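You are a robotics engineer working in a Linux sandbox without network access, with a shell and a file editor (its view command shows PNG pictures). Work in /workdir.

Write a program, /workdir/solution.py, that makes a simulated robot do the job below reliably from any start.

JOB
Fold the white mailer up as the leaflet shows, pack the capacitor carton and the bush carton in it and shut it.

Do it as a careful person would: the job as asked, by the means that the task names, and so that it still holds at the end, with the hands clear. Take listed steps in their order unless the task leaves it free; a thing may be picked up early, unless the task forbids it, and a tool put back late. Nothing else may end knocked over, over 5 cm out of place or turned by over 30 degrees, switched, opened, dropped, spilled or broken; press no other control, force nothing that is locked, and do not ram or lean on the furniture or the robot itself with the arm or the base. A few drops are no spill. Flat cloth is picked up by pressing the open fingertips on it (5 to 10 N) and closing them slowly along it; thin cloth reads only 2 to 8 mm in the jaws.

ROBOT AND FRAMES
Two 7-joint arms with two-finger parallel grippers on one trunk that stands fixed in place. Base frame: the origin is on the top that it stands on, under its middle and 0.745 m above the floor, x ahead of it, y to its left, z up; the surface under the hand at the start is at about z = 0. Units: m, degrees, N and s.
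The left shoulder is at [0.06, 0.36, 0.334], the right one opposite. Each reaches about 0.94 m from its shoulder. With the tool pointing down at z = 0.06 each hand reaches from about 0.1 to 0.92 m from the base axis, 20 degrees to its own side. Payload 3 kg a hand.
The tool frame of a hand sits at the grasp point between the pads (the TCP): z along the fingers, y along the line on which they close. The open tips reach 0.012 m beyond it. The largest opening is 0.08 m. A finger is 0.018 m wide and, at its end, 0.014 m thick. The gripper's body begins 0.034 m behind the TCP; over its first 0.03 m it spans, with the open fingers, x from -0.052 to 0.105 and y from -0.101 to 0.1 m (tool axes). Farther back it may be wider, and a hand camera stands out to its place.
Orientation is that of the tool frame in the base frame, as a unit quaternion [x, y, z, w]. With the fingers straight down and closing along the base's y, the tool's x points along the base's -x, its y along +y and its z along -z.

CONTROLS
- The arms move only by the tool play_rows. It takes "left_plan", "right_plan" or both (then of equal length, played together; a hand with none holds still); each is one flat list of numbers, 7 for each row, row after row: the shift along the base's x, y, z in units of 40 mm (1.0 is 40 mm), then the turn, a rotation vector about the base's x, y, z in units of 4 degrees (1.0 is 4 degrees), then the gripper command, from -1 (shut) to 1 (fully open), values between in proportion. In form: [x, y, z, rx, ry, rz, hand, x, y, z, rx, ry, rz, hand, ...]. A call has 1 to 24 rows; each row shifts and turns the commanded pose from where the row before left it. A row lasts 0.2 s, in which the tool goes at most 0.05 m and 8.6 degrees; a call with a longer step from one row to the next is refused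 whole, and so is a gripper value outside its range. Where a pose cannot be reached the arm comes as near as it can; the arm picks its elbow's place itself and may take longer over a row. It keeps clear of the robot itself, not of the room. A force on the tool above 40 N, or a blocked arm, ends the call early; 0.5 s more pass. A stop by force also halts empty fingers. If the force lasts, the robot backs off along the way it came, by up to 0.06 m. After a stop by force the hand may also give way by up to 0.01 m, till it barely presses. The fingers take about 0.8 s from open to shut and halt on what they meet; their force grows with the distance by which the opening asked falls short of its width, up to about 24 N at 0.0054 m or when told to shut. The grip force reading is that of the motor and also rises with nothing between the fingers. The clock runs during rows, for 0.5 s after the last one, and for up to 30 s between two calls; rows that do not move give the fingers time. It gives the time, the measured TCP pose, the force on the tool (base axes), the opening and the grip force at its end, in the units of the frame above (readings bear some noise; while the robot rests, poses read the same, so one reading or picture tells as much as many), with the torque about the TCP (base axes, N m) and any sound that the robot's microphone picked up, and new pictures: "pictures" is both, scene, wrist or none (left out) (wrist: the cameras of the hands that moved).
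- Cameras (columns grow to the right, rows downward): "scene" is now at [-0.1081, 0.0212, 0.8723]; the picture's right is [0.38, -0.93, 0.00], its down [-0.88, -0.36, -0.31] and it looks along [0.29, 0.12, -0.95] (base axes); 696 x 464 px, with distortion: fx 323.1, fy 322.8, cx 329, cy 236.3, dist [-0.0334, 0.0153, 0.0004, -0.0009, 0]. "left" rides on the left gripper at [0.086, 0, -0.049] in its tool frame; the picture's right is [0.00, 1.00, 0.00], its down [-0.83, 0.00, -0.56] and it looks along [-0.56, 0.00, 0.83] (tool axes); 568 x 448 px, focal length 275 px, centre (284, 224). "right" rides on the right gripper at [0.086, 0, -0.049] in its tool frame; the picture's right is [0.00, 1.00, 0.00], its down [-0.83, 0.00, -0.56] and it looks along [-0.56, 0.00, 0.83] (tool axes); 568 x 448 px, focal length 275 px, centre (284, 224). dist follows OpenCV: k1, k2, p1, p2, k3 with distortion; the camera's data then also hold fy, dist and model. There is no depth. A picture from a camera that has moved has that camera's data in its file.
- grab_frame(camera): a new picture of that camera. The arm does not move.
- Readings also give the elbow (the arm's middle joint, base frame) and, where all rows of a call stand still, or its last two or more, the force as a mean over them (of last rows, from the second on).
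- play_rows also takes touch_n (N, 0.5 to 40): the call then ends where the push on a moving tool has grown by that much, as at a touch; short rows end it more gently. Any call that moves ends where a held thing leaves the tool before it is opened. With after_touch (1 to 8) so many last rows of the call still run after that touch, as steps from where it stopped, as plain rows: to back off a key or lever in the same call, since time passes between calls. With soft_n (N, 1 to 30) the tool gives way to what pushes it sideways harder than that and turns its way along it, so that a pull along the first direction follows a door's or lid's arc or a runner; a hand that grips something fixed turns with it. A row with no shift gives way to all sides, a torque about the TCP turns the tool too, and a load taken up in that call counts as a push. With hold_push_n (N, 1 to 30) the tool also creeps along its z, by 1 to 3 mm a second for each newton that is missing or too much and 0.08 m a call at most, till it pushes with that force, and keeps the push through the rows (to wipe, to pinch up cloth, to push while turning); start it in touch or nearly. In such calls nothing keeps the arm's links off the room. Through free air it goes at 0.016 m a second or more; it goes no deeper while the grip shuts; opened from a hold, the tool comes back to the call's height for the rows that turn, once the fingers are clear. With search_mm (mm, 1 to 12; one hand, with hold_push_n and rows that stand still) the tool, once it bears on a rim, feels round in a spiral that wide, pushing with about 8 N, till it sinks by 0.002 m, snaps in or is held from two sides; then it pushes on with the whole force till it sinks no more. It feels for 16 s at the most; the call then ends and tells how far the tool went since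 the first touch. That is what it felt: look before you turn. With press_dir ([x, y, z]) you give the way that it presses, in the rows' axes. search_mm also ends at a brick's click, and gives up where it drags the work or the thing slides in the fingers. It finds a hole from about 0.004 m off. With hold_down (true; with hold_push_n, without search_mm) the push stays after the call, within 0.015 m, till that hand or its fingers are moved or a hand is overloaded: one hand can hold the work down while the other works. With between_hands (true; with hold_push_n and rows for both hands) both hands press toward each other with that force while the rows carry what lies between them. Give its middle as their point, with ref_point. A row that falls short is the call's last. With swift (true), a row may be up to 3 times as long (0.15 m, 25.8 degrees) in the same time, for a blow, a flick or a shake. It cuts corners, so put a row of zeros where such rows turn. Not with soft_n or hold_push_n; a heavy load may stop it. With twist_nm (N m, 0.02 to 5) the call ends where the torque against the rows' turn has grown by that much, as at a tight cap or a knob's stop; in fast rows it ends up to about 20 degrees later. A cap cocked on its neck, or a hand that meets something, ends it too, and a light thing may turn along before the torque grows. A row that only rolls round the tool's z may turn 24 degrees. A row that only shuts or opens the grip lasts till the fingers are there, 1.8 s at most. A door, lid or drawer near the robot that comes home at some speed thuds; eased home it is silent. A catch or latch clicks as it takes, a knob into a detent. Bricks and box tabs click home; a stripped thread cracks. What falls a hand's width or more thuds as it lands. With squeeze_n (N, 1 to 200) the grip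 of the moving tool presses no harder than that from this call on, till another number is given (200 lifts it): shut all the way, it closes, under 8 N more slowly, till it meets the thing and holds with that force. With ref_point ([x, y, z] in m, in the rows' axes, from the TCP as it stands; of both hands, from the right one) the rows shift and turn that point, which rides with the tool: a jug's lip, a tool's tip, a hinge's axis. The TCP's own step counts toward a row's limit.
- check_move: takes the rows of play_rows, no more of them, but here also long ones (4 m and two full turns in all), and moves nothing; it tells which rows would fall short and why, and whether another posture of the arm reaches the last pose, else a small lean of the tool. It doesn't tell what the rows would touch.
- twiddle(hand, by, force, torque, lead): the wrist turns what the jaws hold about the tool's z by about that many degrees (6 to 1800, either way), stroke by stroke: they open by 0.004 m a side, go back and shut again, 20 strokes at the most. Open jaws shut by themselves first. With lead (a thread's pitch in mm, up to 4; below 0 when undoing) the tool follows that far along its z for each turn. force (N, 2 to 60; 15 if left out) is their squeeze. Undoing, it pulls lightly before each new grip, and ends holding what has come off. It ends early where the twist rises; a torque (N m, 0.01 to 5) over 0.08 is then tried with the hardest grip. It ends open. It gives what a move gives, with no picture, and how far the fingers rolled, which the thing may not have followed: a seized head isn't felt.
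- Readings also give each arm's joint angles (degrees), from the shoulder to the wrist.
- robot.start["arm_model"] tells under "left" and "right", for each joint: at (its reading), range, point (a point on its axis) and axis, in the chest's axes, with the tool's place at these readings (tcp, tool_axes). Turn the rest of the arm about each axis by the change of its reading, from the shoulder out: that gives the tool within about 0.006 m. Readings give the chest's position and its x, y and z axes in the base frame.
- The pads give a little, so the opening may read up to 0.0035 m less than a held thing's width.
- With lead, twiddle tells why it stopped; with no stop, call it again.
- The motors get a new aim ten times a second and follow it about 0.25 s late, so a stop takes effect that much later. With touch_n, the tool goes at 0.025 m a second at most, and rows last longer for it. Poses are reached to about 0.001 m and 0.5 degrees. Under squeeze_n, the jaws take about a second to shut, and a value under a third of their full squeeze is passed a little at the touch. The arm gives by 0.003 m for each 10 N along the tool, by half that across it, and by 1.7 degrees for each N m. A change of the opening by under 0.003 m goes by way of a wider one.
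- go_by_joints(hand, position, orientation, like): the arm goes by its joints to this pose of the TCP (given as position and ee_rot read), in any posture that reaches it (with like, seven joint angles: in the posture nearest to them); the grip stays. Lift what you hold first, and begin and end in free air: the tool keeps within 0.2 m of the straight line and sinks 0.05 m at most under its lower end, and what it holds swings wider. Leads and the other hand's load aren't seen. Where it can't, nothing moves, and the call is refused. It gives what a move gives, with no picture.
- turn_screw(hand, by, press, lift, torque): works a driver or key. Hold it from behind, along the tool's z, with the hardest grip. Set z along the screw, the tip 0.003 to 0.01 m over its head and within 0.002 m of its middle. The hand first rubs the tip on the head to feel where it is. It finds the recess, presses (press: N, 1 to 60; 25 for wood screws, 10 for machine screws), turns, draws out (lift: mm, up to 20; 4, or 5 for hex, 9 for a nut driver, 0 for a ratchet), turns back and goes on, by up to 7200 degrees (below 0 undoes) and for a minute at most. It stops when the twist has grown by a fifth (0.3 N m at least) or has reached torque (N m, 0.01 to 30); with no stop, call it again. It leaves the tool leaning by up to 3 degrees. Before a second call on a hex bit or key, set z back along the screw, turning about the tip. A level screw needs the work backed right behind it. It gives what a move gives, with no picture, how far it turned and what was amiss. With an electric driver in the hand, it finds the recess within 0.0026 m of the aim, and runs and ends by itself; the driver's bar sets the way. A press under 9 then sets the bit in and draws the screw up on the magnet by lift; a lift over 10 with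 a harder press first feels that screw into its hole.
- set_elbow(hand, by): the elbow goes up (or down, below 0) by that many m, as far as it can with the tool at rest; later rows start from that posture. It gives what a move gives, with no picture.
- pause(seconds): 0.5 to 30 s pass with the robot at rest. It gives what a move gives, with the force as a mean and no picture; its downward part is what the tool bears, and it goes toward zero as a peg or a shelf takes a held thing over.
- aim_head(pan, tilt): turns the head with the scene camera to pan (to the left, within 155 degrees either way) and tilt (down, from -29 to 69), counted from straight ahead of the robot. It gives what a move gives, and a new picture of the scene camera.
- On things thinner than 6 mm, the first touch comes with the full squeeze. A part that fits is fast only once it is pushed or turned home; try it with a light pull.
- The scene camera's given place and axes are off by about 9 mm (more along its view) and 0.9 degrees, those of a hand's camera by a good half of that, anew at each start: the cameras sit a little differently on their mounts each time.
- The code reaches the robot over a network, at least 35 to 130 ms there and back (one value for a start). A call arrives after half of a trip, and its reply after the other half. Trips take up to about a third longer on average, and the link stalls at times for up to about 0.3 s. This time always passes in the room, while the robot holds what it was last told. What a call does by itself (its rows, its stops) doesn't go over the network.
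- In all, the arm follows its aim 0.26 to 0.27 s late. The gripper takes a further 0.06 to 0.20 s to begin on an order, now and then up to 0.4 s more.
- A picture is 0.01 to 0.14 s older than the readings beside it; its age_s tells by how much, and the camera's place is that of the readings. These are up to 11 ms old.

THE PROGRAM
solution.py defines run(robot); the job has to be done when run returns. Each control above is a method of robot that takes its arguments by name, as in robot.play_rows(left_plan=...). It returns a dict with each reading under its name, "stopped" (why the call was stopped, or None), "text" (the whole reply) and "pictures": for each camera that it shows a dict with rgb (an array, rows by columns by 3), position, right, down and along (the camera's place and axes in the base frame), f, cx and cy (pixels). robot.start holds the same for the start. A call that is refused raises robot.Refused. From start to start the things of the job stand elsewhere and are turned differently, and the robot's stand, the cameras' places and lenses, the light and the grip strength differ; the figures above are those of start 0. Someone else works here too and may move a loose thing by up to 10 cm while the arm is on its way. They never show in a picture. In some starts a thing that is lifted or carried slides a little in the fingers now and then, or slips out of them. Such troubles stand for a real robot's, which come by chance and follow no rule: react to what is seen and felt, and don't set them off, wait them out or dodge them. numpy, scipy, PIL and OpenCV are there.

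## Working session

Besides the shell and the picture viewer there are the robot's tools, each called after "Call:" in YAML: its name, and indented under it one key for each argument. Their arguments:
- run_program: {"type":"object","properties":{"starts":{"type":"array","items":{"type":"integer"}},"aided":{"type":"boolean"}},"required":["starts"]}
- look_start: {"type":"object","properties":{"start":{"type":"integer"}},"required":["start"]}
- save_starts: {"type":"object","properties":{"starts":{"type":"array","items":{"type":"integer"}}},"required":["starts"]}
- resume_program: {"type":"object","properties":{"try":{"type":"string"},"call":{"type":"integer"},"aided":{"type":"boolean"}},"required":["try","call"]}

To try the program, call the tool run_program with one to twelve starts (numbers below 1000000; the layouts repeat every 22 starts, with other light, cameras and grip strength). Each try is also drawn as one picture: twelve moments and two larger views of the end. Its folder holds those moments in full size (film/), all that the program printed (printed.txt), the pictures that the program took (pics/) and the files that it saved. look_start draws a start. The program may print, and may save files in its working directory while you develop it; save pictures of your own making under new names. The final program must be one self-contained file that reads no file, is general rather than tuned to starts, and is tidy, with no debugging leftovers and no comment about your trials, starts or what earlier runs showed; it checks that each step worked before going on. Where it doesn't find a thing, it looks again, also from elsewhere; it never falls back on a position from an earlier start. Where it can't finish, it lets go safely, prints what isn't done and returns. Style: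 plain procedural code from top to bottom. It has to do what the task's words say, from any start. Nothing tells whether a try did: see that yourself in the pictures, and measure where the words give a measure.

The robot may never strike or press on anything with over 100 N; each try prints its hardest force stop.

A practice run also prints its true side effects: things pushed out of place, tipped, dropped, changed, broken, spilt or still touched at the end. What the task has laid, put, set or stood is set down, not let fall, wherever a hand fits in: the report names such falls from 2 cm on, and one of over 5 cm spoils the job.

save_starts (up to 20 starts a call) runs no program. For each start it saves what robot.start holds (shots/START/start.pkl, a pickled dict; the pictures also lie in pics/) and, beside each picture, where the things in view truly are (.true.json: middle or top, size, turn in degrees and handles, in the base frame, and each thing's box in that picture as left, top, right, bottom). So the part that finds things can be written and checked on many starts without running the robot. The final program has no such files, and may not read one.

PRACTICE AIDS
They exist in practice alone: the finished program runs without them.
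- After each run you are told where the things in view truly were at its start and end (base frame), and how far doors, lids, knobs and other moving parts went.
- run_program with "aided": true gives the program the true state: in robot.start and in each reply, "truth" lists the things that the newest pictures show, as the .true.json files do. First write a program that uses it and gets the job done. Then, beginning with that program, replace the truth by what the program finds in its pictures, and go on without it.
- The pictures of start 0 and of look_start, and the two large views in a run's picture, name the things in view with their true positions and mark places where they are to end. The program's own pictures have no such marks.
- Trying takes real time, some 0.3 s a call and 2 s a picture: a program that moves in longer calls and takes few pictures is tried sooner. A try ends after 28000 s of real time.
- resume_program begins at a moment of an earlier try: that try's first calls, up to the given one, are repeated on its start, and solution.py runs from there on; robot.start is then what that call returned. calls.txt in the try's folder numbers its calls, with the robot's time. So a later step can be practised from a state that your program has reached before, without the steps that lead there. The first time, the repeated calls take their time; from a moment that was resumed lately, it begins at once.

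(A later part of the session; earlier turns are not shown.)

```bash
cd /workdir; ls; ls src dev | head -80; wc src/*.py; cat mk.py; cat ed.py
```

```text
b.sh
dev
ed.py
k.sh
l.sh
mk.py
pics
q.sh
runs
shots
solution.py
src
start0
dev:
kin.py
last_experiment.py
layouts.py
lib0.py
lib1.py
m084.py
mont.py
pk.py
post.py
s1.py
s2.py
s3.py
sim.py
t1.py
t2.py
t3.py
t4.py
vis.py

src:
a_motion.py
b_model.py
c_steps.py
d_truth.py
e_debug.py
  322  1614 12690 src/a_motion.py
   42   247  2138 src/b_model.py
  735  4170 32467 src/c_steps.py
   29   162  1427 src/d_truth.py
   54   443  3593 src/e_debug.py
 1182  6636 52315 total
#!/usr/bin/env python3
"""mk.py truth|debug|final [stop=N] [limit=N] [from=RUN:STEP]"""
import sys,re,glob,pickle
mode=sys.argv[1]; o=dict(a.split('=') for a in sys.argv[2:]); R=lambda n:open(f'/workdir/src/{n}.py').read()
s=R('a_motion')+R('b_model')+R('d_truth' if mode=='truth' else 'b_vision')+R('c_steps')
if mode=='final': s=''.join(l for l in s.splitlines(True) if not l.rstrip().endswith('#D'))
else:
    s+=R('e_debug')+f"D.stop={o.get('stop',99)}; D.limit={o.get('limit',1)}; D.save={o.get('save',1)}\n"
    if 'from' in o:
        r,n=o['from'].split(':'); d=glob.glob(f'/workdir/runs/{r}*')[0]; b=open(f'{d}/s{int(n):02d}.pkl','rb').read(); t=pickle.loads(b)[1]
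        s+=f"D.first={n}; D.state={b!r}\n"
        print(d,[l.strip() for l in open(d+'/calls.txt') if re.match(r'\d+ [\d.]+ s',l) and abs(float(l.split()[1])-t)<.7])
    if 'extra' in o: s+=open(o['extra']).read()
open(o.get('out','/workdir/solution.py'),'w').write(s)
def sub(f,a,b,n=1):
    f=f'/workdir/src/{f}.py'; s=open(f).read(); assert a in s,a; assert n==0 or s.count(a)==1,('many',a); open(f,'w').write(s.replace(a,b))
def put(f,name,text):
    import ast
    f=f'/workdir/src/{f}.py'; s=open(f).read(); L=s.split('\n'); n=[n for n in ast.parse(s).body if getattr(n,'name',0)==name][0]
    L[n.lineno-1:n.end_lineno+(0 if text else 2)]=text.strip('\n').split('\n') if text else []; open(f,'w').write('\n'.join(L))
```

```bash
cd /workdir; cat src/a_motion.py src/b_model.py
```

```text
"""Fold the flat mailer, pack the two cartons in it and shut it.

Lengths are in mm and angles in degrees.
A hand's pose is [x, y, z, heading, lean_x, lean_y, gap]: the point between the fingertips'
ends, the side that the camera is on, the way that the wrist leans, and the jaws' opening.
The mailer's frame lies under the middle of its floor, with x toward the front wall.
A side is 1 for the mailer's left and -1 for its right; the hand of that side does the work
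on it while the other hand holds the front wall.
"""
from functools import partial
from types import SimpleNamespace

import cv2
import numpy as np
from scipy.spatial.transform import Rotation

HAND = {1: 'left', -1: 'right'}
SIDE = {'left': 1, 'right': -1}
SHOULDER = {'left': np.array([60., 360.]), 'right': np.array([60., -360.])}
PARK = {'left': [245, 175, 330, 135, 0, 0, 80], 'right': [300, -580, 330, -135, 0, 0, 80]}
WATCH = {'left': [285, 70, 230, 70, 0, 0, 80], 'right': [310, -160, 230, -55, 0, 0, 80]}
ASIDE = [370, -310, 240, -120, 0, 0, 80]    # the right hand, between those two
TRIES = 3
TIP = 12.3      # from the TCP to the fingertips' ends
FINGER = 14     # thickness of a fingertip
CARTONS = {'capacitor carton': (62, 40, 18), 'bush carton': (55, 36, 17)}

# robot, its last reading, each hand's commanded pose, and what is known of the things
now = SimpleNamespace()


class Trouble(Exception):
    """A step did not go as planned."""


# ---------------------------------------------------------------- poses

def sind(angle):
    return np.sin(np.radians(angle))


def cosd(angle):
    return np.cos(np.radians(angle))


def wrap(angle, period=360):
    return (angle + period / 2) % period - period / 2


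def bearing(vector):
    return np.degrees(np.arctan2(vector[1], vector[0]))


def rotation(vector):
    return Rotation.from_rotvec(vector, degrees=True).as_matrix()


def spin(angle):
    return rotation([0, 0, angle])


def tool_axes(pose):
    return rotation([-pose[5], pose[4], 0]) @ spin(pose[3]) @ np.diag([1., -1, -1])


def tcp(pose):
    """The TCP of a pose, in m."""
    return (np.asarray(pose[:3]) - tool_axes(pose)[:, 2] * TIP) / 1000


def pose_of(point, axes, near, gap):
    """The pose with these tool axes whose heading is the nearest to `near`."""
    up = -axes[:, 2]
    level = np.hypot(up[0], up[1])
    lean = up[:2] / max(level, 1e-9) * bearing([up[2], level])
    heading = bearing(rotation([lean[1], -lean[0], 0]) @ axes[:, 0])
    return np.r_[point, near + wrap(heading - near), lean, gap]


def changed(pose, **parts):
    pose = np.array(pose, float)
    for name, value in parts.items():
        pose[['x', 'y', 'z', 'heading', 'lean_x', 'lean_y', 'gap'].index(name)] = value
    return pose


def raised(pose, by):
    return changed(pose, z=pose[2] + by)


def at(x, y, z, heading=0, lean_x=0, lean_y=0, gap=0, side=1, finger=0, by=(0, 0, 0)):
    """The pose that puts a point of the hand at a place in the mailer's frame.

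    That point lies `by` (tool axes) from the middle between the fingertips, or from the pad of
    a finger (1 or -1 along the tool's y). With side -1 everything is mirrored.
    """
    turn = spin(now.box[2])
    pose = np.r_[turn @ [x, side * y, z] + [*now.box[:2], 0], side * heading + now.box[2],
                 turn[:2, :2] @ [lean_x, side * lean_y], gap]
    pose[:3] -= tool_axes(pose) @ [by[0], side * (by[1] + finger * gap / 2), by[2]]
    return pose


def in_box(pose):
    """A pose in the mailer's frame."""
    turn = spin(-now.box[2])
    return np.r_[turn @ np.subtract(pose[:3], [*now.box[:2], 0]), pose[3] - now.box[2],
                 turn[:2, :2] @ pose[4:6], pose[6]]


def measured(hand, near=None):
    axes = Rotation.from_quat(now.reading[hand + '_ee_rot']).as_matrix()
    point = np.array(now.reading[hand + '_position']) * 1000 + axes[:, 2] * TIP
    return pose_of(point, axes, now.aim[hand][3] if near is None else near, opening(hand))


def opening(hand):
    return now.reading[hand + '_width'] * 1000


def force(hand):
    """The force on a hand, in the mailer's axes."""
    felt = now.reading.get(hand + '_mean force', now.reading[hand + '_ft_force'])
    return spin(-now.box[2]) @ felt


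# ---------------------------------------------------------------- the arms' postures

def chain(hand, joints):
    """The TCP (m), the tool's axes, and a point and the axis of each joint."""
    model = now.arms[hand]
    points, axes = np.array(model['point']), np.array(model['axis'])
    turn, shift = np.eye(3), np.array(now.reading['chest position'], float)
    for i, step in enumerate(rotation(axes * np.subtract(joints, model['at'])[:, None])):
        point = points[i].copy()
        points[i], axes[i] = turn @ point + shift, turn @ axes[i]
        turn = turn @ step
        shift = points[i] - turn @ point
    return turn @ model['tcp'] + shift, turn @ np.array(model['tool_axes']).T, points, axes


def jacobian(tip, points, axes):
    return np.vstack([np.cross(axes, tip - points).T, .3 * axes.T])


def pose_error(pose, tip, axes):
    turn = Rotation.from_matrix(tool_axes(pose) @ axes.T).as_rotvec()
    return np.degrees(np.r_[tcp(pose) - tip, .3 * turn])


def nearest_posture(hand, pose, joints, count=7):
    """The joint angles nearest to these that reach the pose; only the first `count` move."""
    joints = np.array(joints, float)
    for _ in range(30):
        tip, turn, points, axes = chain(hand, joints)
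        error = pose_error(pose, tip, turn)
        if np.linalg.norm(error) < .01:
            break
        step = np.linalg.lstsq(jacobian(tip, points, axes)[:, :count], error, rcond=1e-3)[0]
        joints[:count] += step * min(1, 12 / np.abs(step).max())
    return joints


def posture(hand, pose, swing=0):
    """Joint angles for a pose with the elbow up and the forearm rolled by about `swing`."""
    side, unit = SIDE[hand], np.eye(7)
    base = -side * bearing(pose[:2] - SHOULDER[hand])
    joints = np.array([base, 10, 0, 140, swing, 30, side * pose[3] - 180 + base - swing])
    signs = np.array([-side, 1, -side])
    for _ in range(40):
        tip, turn, points, axes = chain(hand, joints)
        axes[:3], points[:3] = np.eye(3), points[1]     # the shoulder as one ball joint
        weights = np.array([1, 2.5, 12 * (joints[3] > 172), 6 * (joints[5] < -29)])
        wishes = np.array([unit[4], axes[3, 1] * unit[0] - axes[3, 0] * unit[1], unit[3], unit[5]])
        misses = [swing - joints[4], -np.degrees(axes[3, 2]), 172 - joints[3], -29 - joints[5]]
        step = np.linalg.lstsq(
            np.vstack([3000 * jacobian(tip, points, axes), wishes * weights[:, None], .7 * unit]),
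            np.r_[3000 * pose_error(pose, tip, turn), misses * weights, np.zeros(7)],
            rcond=None)[0]
        step *= min(1, 12 / np.abs(step).max())
        shoulder = (Rotation.from_rotvec(step[:3], degrees=True)
                    * Rotation.from_euler('ZYZ', joints[:3] * signs, degrees=True))
        a, b, c = shoulder.as_euler('ZYZ', degrees=True) * signs
        joints = np.r_[(a, b, c) if abs(c) < 90 else (wrap(a + 180), -b, wrap(c + 180)),
                       joints[3:] + step[3:]]
        if np.abs(step).max() < .1:
            break
    return joints


def posture_with_roll(hand, pose, roll):
    """Joint angles for a pose with the last joint at `roll`, which sets the wrist's place."""
    joints = posture(hand, pose)
    for angle in np.linspace(joints[6], roll, 8)[1:]:
        joints = nearest_posture(hand, pose, np.r_[joints[:6], angle], 6)
    return joints


# ---------------------------------------------------------------- moving

def plan(start, poses):
    """The flat list of rows that leads from one pose through the others."""
    rows = []
    for pose in poses:
        turn = Rotation.from_matrix(tool_axes(pose) @ tool_axes(start).T).as_rotvec(degrees=True)
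        rows += [*(tcp(pose) - tcp(start)) / .04, *turn / 4, np.clip(pose[6] / 40 - 1, -1, 1)]
        start = pose
    return [float(value) for value in rows]


def note(reply, hands):
    """Take over the readings after a move. Returns why it stopped or fell short, if it did."""
    now.reading = reply
    debug_reply(reply)  #D
    why = reply['stopped'] or ('out of reach' if 'out of reach' in reply['text'] else '')
    for hand in hands:
        error = measured(hand) - now.aim[hand]
        if why:
            now.aim[hand][:6] += error[:6]
        elif np.linalg.norm(error[:3]) > 5 + np.linalg.norm(force(hand)) / 1.5:
            now.aim[hand][:3] += error[:3]
    return why and str(why) + ' ' + ' '.join(
        line for line in reply['text'].splitlines() if line.startswith('stopped'))


def play(paths, rest=0, holding=False, **options):
    """Move each hand through its poses, one row for each, and then rest for so many rows."""
    count = max(map(len, paths.values())) + rest
    paths = {hand: list(path) + [path[-1]] * (count - len(path)) for hand, path in paths.items()}
    size = int(np.ceil(count / np.ceil(count / 24)))
    first = 0
    while first < count:
        parts = {hand: path[first:first + size] for hand, path in paths.items()}
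        try:
            reply = now.robot.play_rows(
                **{hand + '_plan': plan(now.aim[hand], part) for hand, part in parts.items()},
                **options)
        except now.robot.Refused as refusal:
            raise Trouble(f'a move was refused: {refusal}')
        for hand, part in parts.items():
            now.aim[hand] = np.array(part[-1], float)
        why = note(reply, paths)
        if why and (holding or 'left the tool' not in why):
            raise Trouble(why)
        if why:     # card that only brushed the fingers has left them: go on from there
            distances = sum(np.linalg.norm((part - measured(hand))[:, :6], axis=1)
                            for hand, part in parts.items())
            first += int(distances.argmin())
        else:
            first += size


def go(hand, *way, step=30, turn=7, **options):
    """Move a hand along straight lines through these poses, `step` mm a row at the most."""
    start, path = now.aim[hand], []
    for pose in np.array(way, float):
        angle = np.linalg.norm((pose - start)[3:6])
        distance = np.linalg.norm(tcp(pose) - tcp(start)) * 1000
        count = int(max(1, np.ceil(distance / step - 1e-6), np.ceil(angle / turn)))
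        path += list(np.linspace(start, pose, count + 1)[1:])
        start = pose
    play({hand: path}, **options)


def set_gap(hand, gap, **options):
    go(hand, changed(now.aim[hand], gap=gap), rest=3, **options)


def wait(seconds):
    now.reading = now.robot.pause(seconds=seconds)


def reachable(hand, *way):
    rows = plan(now.aim[hand], np.array(way, float))
    return 'short by' not in now.robot.check_move(**{hand + '_plan': rows})['text']


def by_joints(hand, pose, joints):
    reply = now.robot.go_by_joints(
        hand=hand, position=tcp(pose).tolist(), like=joints.tolist(),
        orientation=Rotation.from_matrix(tool_axes(pose)).as_quat().tolist())
    now.aim[hand][:6] = pose[:6]
    why = note(reply, [hand])
    if why:
        raise Trouble(why)


def hop(hand, pose, joints, stride=30):
    """Go to a pose and a posture in hops so short that the hand keeps to the straight line."""
    if abs(pose[6] - now.aim[hand][6]) > 1:
        go(hand, changed(now.aim[hand], gap=pose[6]))
    start = np.array(now.reading[hand + '_joint angles'])
    count = int(np.abs(joints - start).max() / stride) + 2
    try:
        for via, like in zip(np.linspace(now.aim[hand], pose, count)[1:],
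                             np.linspace(start, joints, count)[1:]):
            by_joints(hand, via, nearest_posture(hand, via, like))
    except now.robot.Refused:
        print('   hop refused', hand, np.round(via), np.round(like))  #D
        go(hand, pose)


def glide(hand, *way, swing=0):
    """Move through free air, arriving at each pose in a well-defined posture."""
    for pose in np.array(way, float):
        hop(hand, pose, posture(hand, pose, swing))


def settle(hand, swing=0):
    glide(hand, now.aim[hand], swing=swing)


def carry(goal, *hands, lift=0, holding=True):
    """Move the hands as one with the mailer, so that it comes to the goal (x, y, turn)."""
    held = {hand: in_box(now.aim[hand]) for hand in hands}
    change = goal - now.box
    count = int(max(np.hypot(*change[:2]) / 12, abs(change[2]) / 4, abs(lift) / 8)) + 1
    paths = {hand: [] for hand in hands}
    for i, now.box in enumerate(np.linspace(now.box, goal, count + 1)[1:], 1):
        for hand in hands:
            paths[hand].append(raised(at(*held[hand]), lift * i / count))
    play(paths, rest=1, holding=holding)


# ---------------------------------------------------------------- the mailer's shape

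def make_panels():
    """Each panel of the flat blank: what it hangs on, its hinge, and its corners (x, y)."""
    def panel(parent, hinge, axis, corners, side=1):
        return SimpleNamespace(parent=parent, hinge=np.array([hinge[0], side * hinge[1], 1.5]),
                               axis=np.array([side * axis[0], axis[1], 0]),
                               corners=np.array(corners, float) * [1, side])

    def both(half):
        return half + [(x, -y) for x, y in half[::-1]]

    def across(half):
        return half + [(-x, y) for x, y in half[::-1]]

    panels = {
        'floor': panel(None, (0, 0), (0, 0), both([(52.5, 88), (-52.5, 88)])),
        'front': panel('floor', (52.5, 0), (0, -1), both([(52.5, 85), (111, 85)])),
        'back': panel('floor', (-52.5, 0), (0, 1), both([(-52.5, 85), (-111.5, 85)])),
        'lid': panel('back', (-111.5, 0), (0, 1), both([(-111.5, 77), (-212.5, 77)])),
        'tuck': panel('lid', (-212.5, 0), (0, 1),
                      both([(-212.5, 72), (-241, 72), (-252, 69), (-260, 61), (-263, 50)])),
    }
    ear = [(55.5, 85), (55.5, 129), (59, 132.5), (93, 132.5), (107.5, 108), (109, 85)]
    wing = [(-113.5, 77), (-117.5, 90), (-129, 105), (-141, 115), (-156, 125.5), (-187, 125.5),
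            (-204, 77)]
    for side in (1, -1):
        flap = partial(panel, axis=(1, 0), side=side)
        panels['front ear', side] = flap('front', (0, 85), corners=ear)
        panels['back ear', side] = flap('back', (0, 85), corners=[(-x, y) for x, y in ear])
        panels['wing', side] = flap('lid', (0, 77), corners=wing)
        panels['outer', side] = flap('floor', (0, 88), corners=across([(53.6, 88), (53.6, 147.5)]))
        panels['top', side] = flap(('outer', side), (0, 147.5),
                                   corners=across([(50, 147.5), (50, 154)]))
        panels['inner', side] = flap(('top', side), (0, 154), corners=across(
            [(49.5, 154), (47, 209.5), (36.5, 209.5), (36.5, 212.5), (18.5, 212.5), (18.5, 209.5)]))
    return panels


PANELS = make_panels()
```

```bash
cd /workdir; cat src/c_steps.py
```

```text
# ---------------------------------------------------------------- holding and letting go

def check(condition, complaint):
    if not condition:
        raise Trouble(complaint)


def clamp(hand):
    """Shut the jaws and make sure that they hold one layer of card."""
    set_gap(hand, 0, squeeze_n=200)
    check(1.2 < opening(hand) < 5.5, f'the {hand} hand did not get hold of the card')


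def rise(hand):
    """Lift a hand clear of the mailer and take it to where it watches from."""
    pose = now.aim[hand]
    if pose[2] < 140:
        go(hand, changed(pose, z=max(pose[2], 75)))
        glide(hand, changed(pose, z=150))
    glide(hand, WATCH[hand])


def front_grip(side, high, gap=0, above=0):
    """The pose in which the other hand holds the front wall while this side is worked on."""
    angle, y, height, lean = (84, -42, 45, 0) if high else (86, -66, 24, -5)
    height = above or height
    return at(52.5 + height * cosd(angle), y, 1.5 + height * sind(angle), -90, 90 - angle, lean,
              gap, side)


def hold(side, station, high=False):
    """Have the front wall in the hand opposite this side, and the mailer at the station."""
    hand, grip = HAND[-side], partial(front_grip, side, high)
    if now.holder != (side, high):
        let_go()
        look(hand)
        glide(hand, grip(50, 130) + np.r_[spin(now.box[2]) @ [25, 0, 0], 0, 0, 0, 0],
              grip(50, 68), swing=-10 if high else -30)
        go(hand, grip(36 if high else 48), step=5, touch_n=12)
        clamp(hand)
        now.holder = side, high
    carry(station, hand)
    show(hand, 'held')  #D


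def let_go():
    if now.holder:
        side, high = now.holder
        now.holder = None
        set_gap(HAND[-side], 36)
        go(HAND[-side], front_grip(side, high, 36, 72))
        glide(HAND[-side], at(90, -60, 150, -70, gap=36, side=side), WATCH[HAND[-side]])


def retreat():
    """Let go of everything and lift both hands clear, the working hand first."""
    hands = sorted(SIDE, key=lambda hand: -now.aim[hand][2])
    now.holder = None
    for hand in hands * 2:
        try:
            if now.aim[hand][2] < 225:
                set_gap(hand, min(80, opening(hand) + 20))
                rise(hand)
        except Trouble as trouble:
            print(f'While drawing back the {hand} hand: {trouble}')


# ---------------------------------------------------------------- getting ready

def park():
    """Take both hands to where they hide nothing and look down on the table beside the robot."""
    glide('right', changed(now.aim['right'], z=330), PARK['right'])
    if now.aim['left'][1] < 100:
        glide('left', [330, -20, 300, 120, 0, 0, 80])
    glide('left', PARK['left'])


def slot_grip(side, facing, z, gap):
    """The pose with the edges of both fingertips in the two slots of one side."""
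    pose = at(0, 81 * side, z, 90 * facing, 0, -35 * facing, gap, by=(-9, 0, 0))
    return changed(pose, heading=wrap(pose[3] - 80) + 80)


def way_to_work_place():
    """Places that take the flat blank to where it is folded, without sweeping farther ahead."""
    x, _, turn = now.box
    corners = np.vstack([panel.corners for panel in PANELS.values()])
    ahead = lambda angle: (corners @ spin(angle)[0, :2]).max()
    limit = max(385, x + ahead(turn))
    return [np.array([min(np.clip(x, 192, 215), limit - ahead(angle)), -112, angle])
            for angle in np.linspace(turn, 0, int(abs(turn) / 15) + 2)]


def best_slot_grip(way):
    """The grip that takes the blank the farthest along its way, and how many places that is."""
    start, best = now.box, (0, None)
    for side, facing in ((1, 1), (-1, 1), (1, -1), (-1, -1)):
        poses = [slot_grip(side, facing, 90, 41), slot_grip(side, facing, 0, 41)]
        held = in_box(poses[-1])
        for now.box in way:
            poses.append(at(*held))
        now.box = start
        for count in range(len(way), best[0], -1):
            part = poses[:count + 2]
            wrists = [pose[0] - 220 * tool_axes(pose)[0, 2] for pose in part]
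            if max(wrists) < 425 and reachable('left', *part):
                best = count, (side, facing)
                break
    return best


def nudge_blank():
    """Turn the blank by pushing at the edge of its tuck flap, to bring its slots within reach."""
    way = np.sign(now.box[2])
    edge = partial(at, -228, -94 * way, lean_x=4)
    heading = wrap(now.box[2] - 130, 180) + 130
    glide('left', changed(edge(60), heading=heading))
    go('left', changed(edge(7), heading=heading))
    go('left', changed(edge(.8), heading=heading), step=1.5)
    carry(now.box - [0, 0, 40 * way], 'left', holding=False)


def place_blank():
    """Slide the flat blank, held by the web between two slots, to where it is folded."""
    for _ in range(5):
        look('left', np.r_[now.box[:2] + [80, 30], 130, 45, 0, 0, 80])
        now.box[2] = wrap(now.box[2] - 70) + 70
        way = way_to_work_place()
        if np.all(np.abs(way[-1] - now.box) < [6, 8, 3]):
            return
        count, grip = best_slot_grip(way)
        print('   slot', grip, count, len(way))  #D
        if grip:
            go('left', slot_grip(*grip, 90, 41))
            look('left', now.aim['left'], still=True)
            go('left', slot_grip(*grip, 7, 41), step=20)
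            go('left', slot_grip(*grip, -.5, 41), step=1.5, rest=1)
            set_gap('left', 0, squeeze_n=200)
            show('left', 'slot')  #D
            check(27 < opening('left') < 36, 'the fingertips missed the slots')
            go('left', raised(now.aim['left'], .8))
            for place in way[:count]:
                carry(place, 'left')
            set_gap('left', 41)
        else:
            nudge_blank()
        go('left', raised(now.aim['left'], 8), step=3)
        go('left', raised(now.aim['left'], 70))
    raise Trouble('the blank does not come to its place')


# ---------------------------------------------------------------- front and back wall

CORNER = (-9, -FINGER, 0)   # the rear outer corner of the shut fingertips


def press_down(pose):
    """Pin the blank to the table with the right hand's fingertips."""
    go('right', changed(pose, z=9))
    go('right', changed(pose, z=-4.5), step=1.2, rest=2)
    show('right', 'press')  #D
    check(force('right')[2] > 8, 'the right hand does not bear on the blank')


def pin_floor():
    """Bring the right hand down on the back of the floor."""
    look('left')
    glide('left', PARK['left'])
    glide('right', [330, -90, 170, -180, 0, 0, 80])
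    go('right', [250, -100, 100, -180, 0, 0, 80], at(-38, 22, 50, -180, 4, gap=80))
    press_down(at(-38, 22, 0, -180, 4, gap=80))
    glide('left', [320, 20, 220, 30, 0, 0, 80])
    look('left', at(120, 50, 130, 0, 0, 10), still=True)


def raise_front():
    """Lift the front wall by its edge, then bend it far over so that it stays up."""
    def on_edge(angle, radius, z=-.3):
        return at(52.5 + radius * cosd(angle), 54, z + radius * sind(angle), 0, angle / 9, 13,
                  by=CORNER)

    def on_face(angle, off):
        return at(52.5 + 48 * cosd(angle) + off * sind(angle), 54,
                  1.5 + 48 * sind(angle) - off * cosd(angle), 0,
                  np.interp(angle, [50, 100, 130], [0, 30, 42]),
                  np.interp(angle, [75, 130], [13, 4]), by=CORNER)

    if now.fold['front'] < 15:
        place_blank()
    pin_floor()
    if now.fold['front'] < 25:
        go('left', on_edge(0, 62.5, 70), on_edge(0, 62.5, 6))
        go('left', on_edge(0, 62.5, .2), step=1.2, rest=1)
        go('left', on_edge(0, 52.5, .2), step=1.2, rest=1)
        show('left', 'push')  #D
        go('left', *[on_edge(angle, 52.5) for angle in range(5, 71, 5)])
        show('left', 'lifted')  #D
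        go('left', on_edge(70, 73.5), step=5)
    go('left', at(125, 28, 60), at(120, 28, 20))
    go('left', on_face(45, 9.5), on_face(60, 7.5), on_face(75, 6.5), on_face(90, 5.5),
       on_face(105, 2.5), on_face(120, 2.5), on_face(130, 2.5), step=7)
    show('left', 'over')  #D
    wait(25)
    go('left', on_face(105, 2.5), on_face(80, 6.5), at(120, 28, 70, 0, 10), step=10)
    look('left', at(120, 50, 130, 0, 0, 10), {'front': 73})
    check(now.fold['front'] > 60, 'the front wall does not stay up')


def crease_back():
    """Pin the back wall and tip the floor up, so that the lid then stands off the table."""
    def on_wall(angle, radius, above=0):
        return at(-52.5 + radius * cosd(angle), 48, .7 + radius * sind(angle) + above, 0,
                  np.interp(angle, [10, 47], [0, 24]), 13, by=CORNER)

    if now.aim['right'][2] > 0:
        pin_floor()
    go('right', raised(now.aim['right'], 14), step=4)
    press_down(at(-66, 20, 0, -180, 4, gap=80))
    look('left', at(120, 50, 130, 0, 0, 10), still=True)
    go('left', on_wall(0, 130, 20), on_wall(0, 125, 4))
    go('left', on_wall(0, 110), step=4)
    go('left', on_wall(0, 102), step=1.2, rest=1)
    show('left', 'push')  #D
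    go('left', *[on_wall(angle, np.interp(angle, [20, 47], [102, 105]))
                 for angle in np.linspace(2.5, 47, 19)], rest=1)
    show('left', 'tipped')  #D
    go('left', on_wall(35, 106), on_wall(22, 106), on_wall(18, 116), step=10)
    go('left', changed(now.aim['left'], z=140), [290, 80, 170, 20, 0, 0, 80])
    glide('left', WATCH['left'])
    # The right hand slides forward over the floor, which lays it flat, and pushes the mailer on.
    go('right', changed(now.aim['right'], z=5.5), step=3)
    go('right', at(30, 0, 5.5, -180, gap=80), step=10)
    go('right', at(42.5, 0, 5.5, -180, gap=80), step=3)
    carry([294, -106, 0], 'right', holding=False)
    go('right', at(20, 0, 5.5, -180, gap=80), at(10, -126, 14, -160, gap=80))
    settle('right', -60)
    look('left', expected={'back': 15})
    check(now.fold['back'] > 8, 'the lid still lies flat')


def wing_grip(angle, gap=0):
    """The pose that holds the lid by its left wing, with the back wall at this angle."""
    pose = at(-52.5, 114, 138.5, 90, 0, 20, gap, finger=-1, by=(0, 0, -22))
    hinge, turn = at(-52.5, 0, 1.5)[:3], rotation(spin(now.box[2]) @ [0, angle - 90, 0])
    return pose_of(hinge + turn @ (pose[:3] - hinge), turn @ tool_axes(pose), pose[3], gap)


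def raise_back():
    """Swing the lid up by its wing, grip it, and bend the back wall far over with it."""
    def on_wing(angle, heading, lean_x, lean_y, y=125.5, depth=14, off=0):
        radius = 133 + (125.5 - y) * .35
        return at(-52.5 - radius * cosd(angle), y, 1.5 + radius * sind(angle), heading, lean_x,
                  lean_y, 80, finger=-1, by=(0, off, -depth))

    if now.aim['right'][2] > 20:
        look('left')
        glide('right', at(28, -124, 90, -160, gap=80), at(10, -126, 14, -160, gap=80), swing=-60)
    press_down(at(28, -124, 0, -160, -3.8, -1.4, 80))
    look('left', still=True)
    glide('left', at(-104, 106, 150, 15, gap=80))
    go('left', on_wing(14, 12, -4, 18.5, depth=-30, off=15),
       on_wing(14, 12, -4, 18.5, depth=18, off=10))
    go('left', on_wing(14, 16, -4, 18.5, depth=18, off=1), on_wing(23, 20, -4, 19, depth=15),
       on_wing(32, 25, -4.5, 19, depth=12), on_wing(34, 45, -5, 19), on_wing(36, 68, -5, 19),
       on_wing(40, 68, -6, 19, 105), step=10)
    go('left', *[on_wing(*row) for row in np.vstack([
        np.linspace([40, 68, -6, 20, 105, 14], [75, 85, -6, 20, 108, 18], 8),
        np.linspace([79, 86, -4, 20, 109, 19], [92, 90, 2, 20, 114, 22], 4)])], step=14, rest=1)
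    go('left', *[wing_grip(92, gap) for gap in range(70, -1, -10)])
    show('left', 'wing')  #D
    clamp('left')

    go('right', changed(now.aim['right'], z=12), step=5)
    go('right', at(30, -128, 20, -160, gap=80))
    settle('right', -15)
    go('right', at(34, -130, 45, -165, gap=80), at(40, -135, 72, -170, gap=80),
       at(55, -160, 100, -175, gap=80), [375, -320, 170, -180, 0, 0, 80])

    # Lifted, the floor hangs from the back wall; set down on its front edge, it folds the crease.
    carry([224, -112, -8], 'left', lift=70)
    settle('left', 40)
    go('left', raised(wing_grip(105), 55), raised(wing_grip(115), 35), raised(wing_grip(125), 15),
       wing_grip(135), step=12, holding=True)
    show('left', 'over')  #D
    wait(25)
    go('left', wing_grip(120), wing_grip(105), wing_grip(94), step=15, holding=True)
    carry([248, -80, 0], 'left')
    set_gap('left', 80)
    go('left', at(-45, 142, 120, 90, gap=80), at(30, 150, 150, 70, gap=80))
    glide('right', WATCH['right'])
    look('left', expected={'back': 75})
    check(now.fold['back'] > 60, 'the back wall does not stay up')


# ---------------------------------------------------------------- ears and side walls

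SIDE_STATION = {1: [248, -76, 0], -1: [225, 12, 12]}


def fold_ears(side):
    """Bend both ears of a side far in, so that they stay nearly square."""
    hand = HAND[side]
    pad = partial(at, side=side, finger=-1)
    back = partial(at, side=side, finger=1, by=(0, FINGER, 0))
    hold(side, SIDE_STATION[side])
    go(HAND[-side], changed(now.aim[HAND[-side]], z=front_grip(side, False)[2] - 1.5))
    look(hand)

    glide(hand, back(74, 117, 80, 15, -4, 0, 80), back(74, 117, 30, 15, -4, 0, 80))
    go(hand, back(51, 119, 27, 10, -2, 0, 80),
       *[back(x, y, 27, gap=80) for x, y in ((28, 105), (18, 81), (22, 61), (33, 56))],
       step=10, rest=1)
    show(hand, 'front ear')  #D
    go(hand, *[back(18, y, z, gap=80) for y, z in ((65, 27), (93, 27), (118, 50), (123, 80))])

    # The outer finger reaches under the wing and fetches the back ear forward ...
    glide(hand, pad(-50, 150, 75, 60, 10, 10, 80), pad(-82, 146, 27, 60, 12, 20, 80),
          pad(-82, 120, 27, 60, 12, 20, 80), swing=5)
    go(hand, pad(-66, 121, 27, 60, 12, 20, 80), pad(-45, 121, 27, 45, 14, 14, 80),
       pad(-27, 108, 27, 25, 14, 12, 60), pad(-21, 88, 27, 5, 12, 12, 36), step=10, rest=1)
    show(hand, 'back ear 1')  #D
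    go(hand, pad(-17, 100, 27, 5, 12, 10, 36), pad(-14, 116, 32, 5, 12, 8, 36),
       pad(-14, 125, 64, 5, 12, 4, 36), pad(-22, 152, 64, 8, 16, 0, 6), step=15)
    # ... and the back of the inner finger pushes it on toward the back wall.
    glide(hand, back(-26, 134, 28, 8, 16, 0, 6), swing=10)
    go(hand, back(-24, 116, 28, 8, 16, 0, 12), back(-14, 100, 28, 8, 16, 0, 40),
       back(-12, 84, 28, 8, 16, 0, 70), back(-14, 66, 28, 8, 20, 0, 80),
       back(-22, 55, 28, 8, 20, 0, 80), back(-32, 49, 28, 8, 22, 0, 80), step=8, rest=1)
    show(hand, 'back ear 2')  #D
    go(hand, back(-22, 60, 28, 8, 20, 0, 80), back(-16, 76, 28, 8, 16, 0, 70),
       back(-14, 100, 28, 8, 14, 0, 50), back(-5, 120, 70, 8, 8, 0, 30), step=15)
    glide(hand, at(30, 150, 150, 20, gap=30, side=side))
    ears = [('front ear', side), ('back ear', side)]
    look(hand, expected=dict.fromkeys(ears, 80))
    check(min(now.fold[ear] for ear in ears) > 65, 'an ear does not stay in')


def raise_side(side):
    """Curl the inner wall up by its edge, grip it, and pull the outer wall up with it."""
    def edge(y, z, gap=80, heading=-9, x=30):
< truncated lines 343-392 >
...all upright, ear and all
        go(holder, changed(now.aim[holder], lean_y=0))
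        carry([175, -25, 0], holder, hand)
        carry([108, -18, 0], holder, hand)
        show(hand, 'propped')  #D
    go(hand, *[push(77 - gap, 22, gap) for gap in (31, 26, 21, 16)], rest=2)
    go(hand, push(61, 16, 16), step=2, rest=1)
    show(hand, 'near')  #D
    go(hand, push(66, 16, 11), rest=3)
    go(hand, push(71, 16, 0), rest=3, squeeze_n=200)
    show(hand, 'pinched')  #D
    thickness = opening(hand)
    go(hand, push(53, 20), rest=3)
    go(hand, push(53, 85))
    if propped:
        carry([235, -30, 0], holder, hand)
    glide(hand, at(30, 110, 150, 20, gap=36, side=side))
    look(hand, expected={('outer', side): 90, ('top', side): 78, ('inner', side): 101,
                         ('front ear', side): 89, ('back ear', side): 89, 'back': 83})
    check(5 < thickness < 13 and now.fold['inner', side] > 85, 'the tabs did not catch')
    now.latched.add(('inner', side))


# ---------------------------------------------------------------- cartons

PACK_STATION = [240, -55, -50]
SPOTS = {1: [(175, 195), (190, 265), (140, 205), (225, 180)],
         -1: [(290, -610), (220, -670), (345, -555)]}


def carton_grip(place, heading, lean, gap, above=0):
    """The pose that holds a carton lying at this place, or stands back from it by so much."""
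    way = np.array([cosd(heading), sind(heading)])
    return np.r_[place[:2] + above * sind(lean) * way, 8 + above, heading, lean * way, gap]


def approach(place, gap=80):
    """Take the right hand to where it looks at this place and can work its way down from."""
    if place[1] > 0:
        if now.aim['left'][0] < 400:
            glide('left', [430, 260, 330, 90, 0, 0, 80])
        if now.aim['right'][1] < 100:
            glide('right', [350, 110, 230, -50, 0, 0, gap])
        glide('right', [max(place[0] + 25, 200), place[1] - 35, 150, -50, 0, 0, gap])
    else:
        way = place[:2] - SHOULDER['right']
        spot = SHOULDER['right'] + way * max(1, 325 / np.linalg.norm(way))
        if now.aim['right'][1] > -330 > spot[1]:
            glide('right', ASIDE)
        glide('right', [*spot, 150, bearing(way) - 90, 0, 0, gap])


def carton_grips(name):
    """Ways to take a carton, as (heading, lean, width), with the plainest first."""
    carton, grips = now.cartons[name], []
    others = [other for key, other in now.cartons.items() if key != name]
    for quarter in range(4):
        heading = now.aim['right'][3] + wrap(carton.place[2] + 90 * quarter - now.aim['right'][3])
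        width = carton.size[1 - quarter % 2]
        fingers = [carton.place[:2] + way * (width / 2 + 18) * spin(heading)[:2, 1]
                   for way in (1, -1)]
        blocked = any(np.all(np.abs((finger - other.place[:2]) @ spin(other.place[2])[:2, :2])
                             < np.array(other.size[:2]) / 2 + 12)
                      for finger in fingers for other in others)
        cost = 100 * blocked + 8 * (quarter % 2) + abs(heading - now.aim['right'][3]) / 30
        grips += [(cost + abs(lean), heading, lean, width) for lean in (0, 12, -15, 22, 30, -30)]
    return [grip[1:] for grip in sorted(grips)]


def choose_grip(name):
    """Look at a carton from close by and find a grip on it that the right arm can reach."""
    find_carton(name)
    for heading, lean, width in carton_grips(name):
        grip = partial(carton_grip, now.cartons[name].place, heading, lean, 80)
        if reachable('right', grip(60), grip(0)):
            return heading, lean, width
    raise Trouble(f'the {name} is out of reach')


def pick_up(name, heading, lean, width):
    gap = min(80, width + 24)
    before = now.cartons[name].place
    go('right', carton_grip(before, heading, lean, gap, 60))
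    check(spot_carton(name, 'right'), f'the {name} is no longer there')
    place = now.cartons[name].place
    check(np.linalg.norm((place - before)[:2]) < 20, f'the {name} has been moved')
    heading += wrap(place[2] - heading, 90)
    go('right', carton_grip(place, heading, lean, gap, now.cartons[name].size[2] + 2))
    go('right', carton_grip(place, heading, lean, gap), step=5, touch_n=8)
    set_gap('right', 0, squeeze_n=14)
    show('right', f'gripped {heading:.0f} {lean}')  #D
    check(abs(opening('right') - width) < 5, f'the {name} is not in the jaws')
    go('right', raised(now.aim['right'], 30), holding=True)


def set_aside(name, width):
    """Set the held carton down on a free spot where it is out of the way and easy to take."""
    pose = now.aim['right']
    others = [other.place[:2] for key, other in now.cartons.items() if key != name]
    room = lambda spot: min([85] + [np.linalg.norm(other - spot) for other in others])
    spot = np.array(max(SPOTS[1 if pose[1] > 0 else -1], key=room))
    lean = pose[4] * cosd(pose[3]) + pose[5] * sind(pose[3])
    easy = bearing(spot - SHOULDER['right']) - 120 + 90 * (width > now.cartons[name].size[1])
    heading = pose[3] + np.clip(wrap(easy - pose[3], 180), -45, 45)
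    grip = partial(carton_grip, spot, heading, lean)
    go('right', raised(grip(0), 30), raised(grip(0), 6), step=15, holding=True)
    go('right', raised(grip(0), 1), step=2)
    set_gap('right', min(80, width + 16))
    go('right', grip(min(80, width + 16), 70))
    now.cartons[name].place[:2] = spot


def ready_carton(name):
    """Have a carton lie clear of the mailer where an upright hand can take it by its width."""
    for _ in range(4):
        heading, lean, width = choose_grip(name)
        carton = now.cartons[name]
        in_the_way = not now.latched and -420 < carton.place[1] < 172
        if lean == 0 and width == carton.size[1] and not in_the_way:
            return heading, lean, width
        pick_up(name, heading, lean, width)
        set_aside(name, width)
    raise Trouble(f'the {name} cannot be laid ready')


def clear_table():
    """Move the cartons that lie in the way, or that the standing lid would put out of reach."""
    names = [name for name in CARTONS if now.cartons[name].place[1] > -420]
    for name in sorted(names, key=lambda name: -now.cartons[name].place[0]):
        ready_carton(name)
    if names:
        glide('right', [330, 60, 230, -50, 0, 0, 80], WATCH['right'], ASIDE)
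        park()


def packed(name):
    """Whether a carton was last seen lying inside the mailer."""
    carton = now.cartons[name]
    x, y = spin(-now.box[2])[:2, :2] @ (carton.place[:2] - now.box[:2])
    return abs(x) < 40 and abs(y) < 66 and carton.size[2] < 50


def pack(name):
    """Set a carton down on the mailer's floor, beside the other one."""
    def lower(x, y, z, gap=0):
        pose = at(x, y, z, gap=gap)
        hop('right', pose, posture_with_roll('right', pose, -55))
        check(gap or opening('right') > 10, f'the {name} has slipped out of the fingers')

    if now.holder or np.any(np.abs(now.box - PACK_STATION) > [20, 20, 12]):
        glide('right', ASIDE)
        hold(-1, PACK_STATION, high=True)
        let_go()
    look('right')
    if spot_carton(name, 'right') and packed(name):
        return
    pick_up(name, *ready_carton(name))
    if now.aim['right'][1] > 0:
        go('right', changed(now.aim['right'], z=90), holding=True)
        glide('right', at(-120, 195, 120), at(-10, 190, 120), at(25, 110, 115))
    else:
        go('right', changed(now.aim['right'], z=70), holding=True)
        glide('right', [375, -450, 90, -110, 0, 0, 0], [350, -220, 100, -60, 0, 0, 0])
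    beside = [in_box(np.r_[now.cartons[other].place, 0, 0, 0, 0])[1]
              for other in CARTONS if other != name and packed(other)]
    y = -27 * np.sign(beside[0]) if beside else -27
    for x, z in ((20, 100), (6, 75), (6, 45), (6, 18)):
        lower(x, y, z)
    show('right', 'in')  #D
    gap = opening('right') + 10
    set_gap('right', gap, squeeze_n=200)
    for x, z in ((6, 45), (6, 75), (30, 110)):
        lower(x, y, z, gap)
    now.cartons[name].place = np.r_[at(6, y, 0)[:2], now.box[2]]
    set_gap('right', 80)
    check(spot_carton(name, 'right') and packed(name), f'the {name} does not lie in the mailer')


# ---------------------------------------------------------------- the lid

def fold_wing(side):
    """Bend a wing of the lid flat against the lid, so that it stays turned in."""
    hand = HAND[side]
    outer, inner = partial(at, side=side, finger=-1), partial(at, side=side, finger=1)
    glide(hand, WATCH[hand])
    hold(side, [235, -20 - 45 * side, 0], high=True)
    look(hand)
    glide(hand, at(0, 150, 190, 70, 10, 0, 80, side), outer(-84, 118, 160, 85, 14, 0, 80),
          outer(-88, 118, 118, 85, 14, 0, 80))
    go(hand, outer(-52, 116, 118, 88, 16, 3, 80), outer(-36, 108, 118, 82, 20, 5, 80),
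       outer(-26, 96, 118, 72, 22, 8, 60), outer(-22, 85, 118, 62, 22, 10, 50), step=10, rest=1)
    show(hand, 'wing 90')  #D
    go(hand, outer(-22, 108, 118, 55, 26, 8, 50), outer(8, 125, 130, 30, 30, 8, 50),
       outer(8, 138, 130, 5, 30, 8, 0), rest=3)
    go(hand, inner(-46, 140, 112, 0, 32, 8, 0))
    go(hand, inner(-44, 118, 112, 0, 33, 8, 0), inner(-30, 90, 112, -5, 33, 10, 30),
       inner(-32, 70, 112, -5, 33, 13, 60), inner(-42, 54, 112, -5, 33, 15, 80),
       inner(-52, 48, 112, -5, 33, 15, 80), step=8, rest=1)
    show(hand, 'wing 170')  #D
    wait(3)
    go(hand, inner(-38, 56, 112, -5, 33, 15, 80), inner(-20, 80, 112, -5, 33, 10, 80),
       inner(-12, 100, 112, 0, 25, 5, 80), at(30, 150, 150, 10, 10, 0, 80, side), step=10)
    look(hand, expected={('wing', side): 99})
    carry([235, -30, 0], HAND[-side])
    check(now.fold['wing', side] > 85, 'the wing does not stay in')


def fold_tuck():
    """Grip the tuck flap and bend it forward, then push its edge down farther."""
    def gripped(angle, x, gap=0, length=18):
        return at(x + length * sind(angle), 40, 160.5 + length * cosd(angle), 90 + angle / 11,
                  angle, 10, gap)

    def on_edge(angle, ahead, above):
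        lid = -6 - angle / 15
        return at(-58.7 + 101 * sind(lid) + 50.5 * sind(lid + angle) + ahead, 40,
                  60.2 + 101 * cosd(lid) + 50.5 * cosd(lid + angle) + above, 90,
                  np.interp(angle, [75, 110], [0, 15]), 0, 80, by=(0, 42, -46))

    hold(1, [250, -30, 0], high=True)
    look('left')
    if now.fold['tuck'] < 15:
        glide('left', gripped(0, -68, 80, 70))
        go('left', gripped(0, -68, 80), step=12)
        go('left', gripped(-3, -64, 20), gripped(-3, -60))
        clamp('left')
        go('left', gripped(20, -62), gripped(45, -66), turn=4, rest=1)
        show('left', 'bent')  #D
        go('left', gripped(18, -60))
        set_gap('left', 80)
        go('left', gripped(0, -55, 80, 70))
        now.fold['tuck'] = 20
        glide('left', WATCH['left'])
    let_go()
    look('left')
    glide('left', on_edge(22, 15, 70))
    go('left', on_edge(22, 3, 8), step=15)
    go('left', *[on_edge(angle, 1, 0) for angle in np.linspace(25, 112, 12)], step=6, rest=1)
    show('left', 'pushed')  #D
    go('left', on_edge(70, 20, 5), on_edge(45, 25, 85))
    look('left', expected={'tuck': 55})
    check(now.fold['tuck'] > 30, 'the tuck flap does not stay bent')


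def shut():
    """Crease the lid, back the mailer against the post's foot and steer the tuck flap in."""
    def rear(x, z, lean_x=18, lean_y=0):
        return at(x, 0, z, -45, lean_x, lean_y, 80, finger=-1, by=(-9, 0, 0))

    def flat(x, z, lean_x=12, lean_y=-15):
        return at(x, -55, z, -45, lean_x, lean_y, 80, finger=1, by=(9, 0, 0))

    def on_lid(angle, radius, lean=20):
        return rear(-65 + radius * sind(angle), 64 + radius * cosd(angle), lean)

    hold(1, [170, 0, 0], high=True)
    let_go()
    glide('left', PARK['left'])
    look('right')
    glide('right', rear(60, 215, 15))
    go('right', rear(-68, 215, 15))
    go('right', rear(-64, 176, 15), on_lid(10, 104, 15), on_lid(30, 106), step=7, rest=1)
    show('right', 'lid 30')  #D
    go('right', on_lid(50, 109), on_lid(70, 112, 22), on_lid(86, 116, 25), step=7)
    show('right', 'creased')  #D
    wait(10)
    go('right', on_lid(65, 120), on_lid(45, 125), rear(42, 175), step=10)
    look('right', expected={'lid': 39, 'tuck': 58, 'back': 90})
    glide('right', rear(42, 175))
    go('right', rear(45, 125), rear(47, 106), step=5, rest=1)
    show('right', 'on')  #D
    carry([107, 0, 0], 'right', holding=False)
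    show('right', 'foot')  #D
    go('right', rear(42, 92), rear(41, 80), rear(43, 70, 20, -4), step=4, rest=1)
    show('right', 'tucked')  #D
    go('right', flat(2, 72, 16, -12), flat(12, 68), flat(25, 61), step=3, turn=2)
    show('right', 'pressed')  #D
    wait(20)
    go('right', flat(25, 100), at(120, -40, 150, -45, gap=80))
    look('right', expected={'lid': 90, 'tuck': 89, 'back': 90})
    check(now.fold['lid'] + now.fold['back'] > 172, 'the lid does not stay shut')


# ---------------------------------------------------------------- the job

def begin(robot):
    now.robot, now.arms = robot, robot.start['arm_model']
    now.reading = robot.pause(seconds=.5)
    now.aim = {}
    for hand, side in SIDE.items():
        joints = now.reading[hand + '_joint angles']
        now.aim[hand] = measured(hand, side * (180 - joints[0] - joints[2] + joints[4] + joints[6]))
    now.box = np.zeros(3)
    now.fold = dict.fromkeys(PANELS, 0.)
    now.mounts = {camera: np.zeros(6) for camera in ('scene', *SIDE)}
    now.cartons, now.latched, now.holder = {}, set(), None


def survey():
    park()
    find_mailer()
    for name in CARTONS:
        search_carton(name)


STEPS = [
    ('finding the things', survey),
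    ('clearing the table', clear_table),
    ('measuring the left camera', calibrate, 'left'),
    ('placing the blank', place_blank),
    ('measuring the right camera', calibrate, 'right'),
    ('raising the front wall', raise_front),
    ('creasing the back wall', crease_back),
    ('raising the back wall', raise_back),
    ('folding the left ears', fold_ears, 1),
    ('raising the left wall', raise_side, 1),
    ('rolling the left wall in', roll_side, 1),
    ('folding the right ears', fold_ears, -1),
    ('raising the right wall', raise_side, -1),
    ('rolling the right wall in', roll_side, -1),
    *[(f'packing the {name}', pack, name) for name in CARTONS],
    ('folding the right wing', fold_wing, -1),
    ('folding the left wing', fold_wing, 1),
    ('folding the tuck flap', fold_tuck),
    ('shutting the lid', shut),
]


def run(robot):
    begin(robot)
    for number, (title, step, *arguments) in enumerate(STEPS):
        for _ in range(TRIES):
            try:
                debug_step(number, title)  #D
                step(*arguments)
                break
            except Trouble as trouble:
                print(f'While {title}: {trouble}')
                debug_trouble()  #D
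                retreat()
        else:
            print('Not done: ' + ', '.join(step[0] for step in STEPS[number:]))
            return
    print('The mailer is folded, packed and shut.')
```

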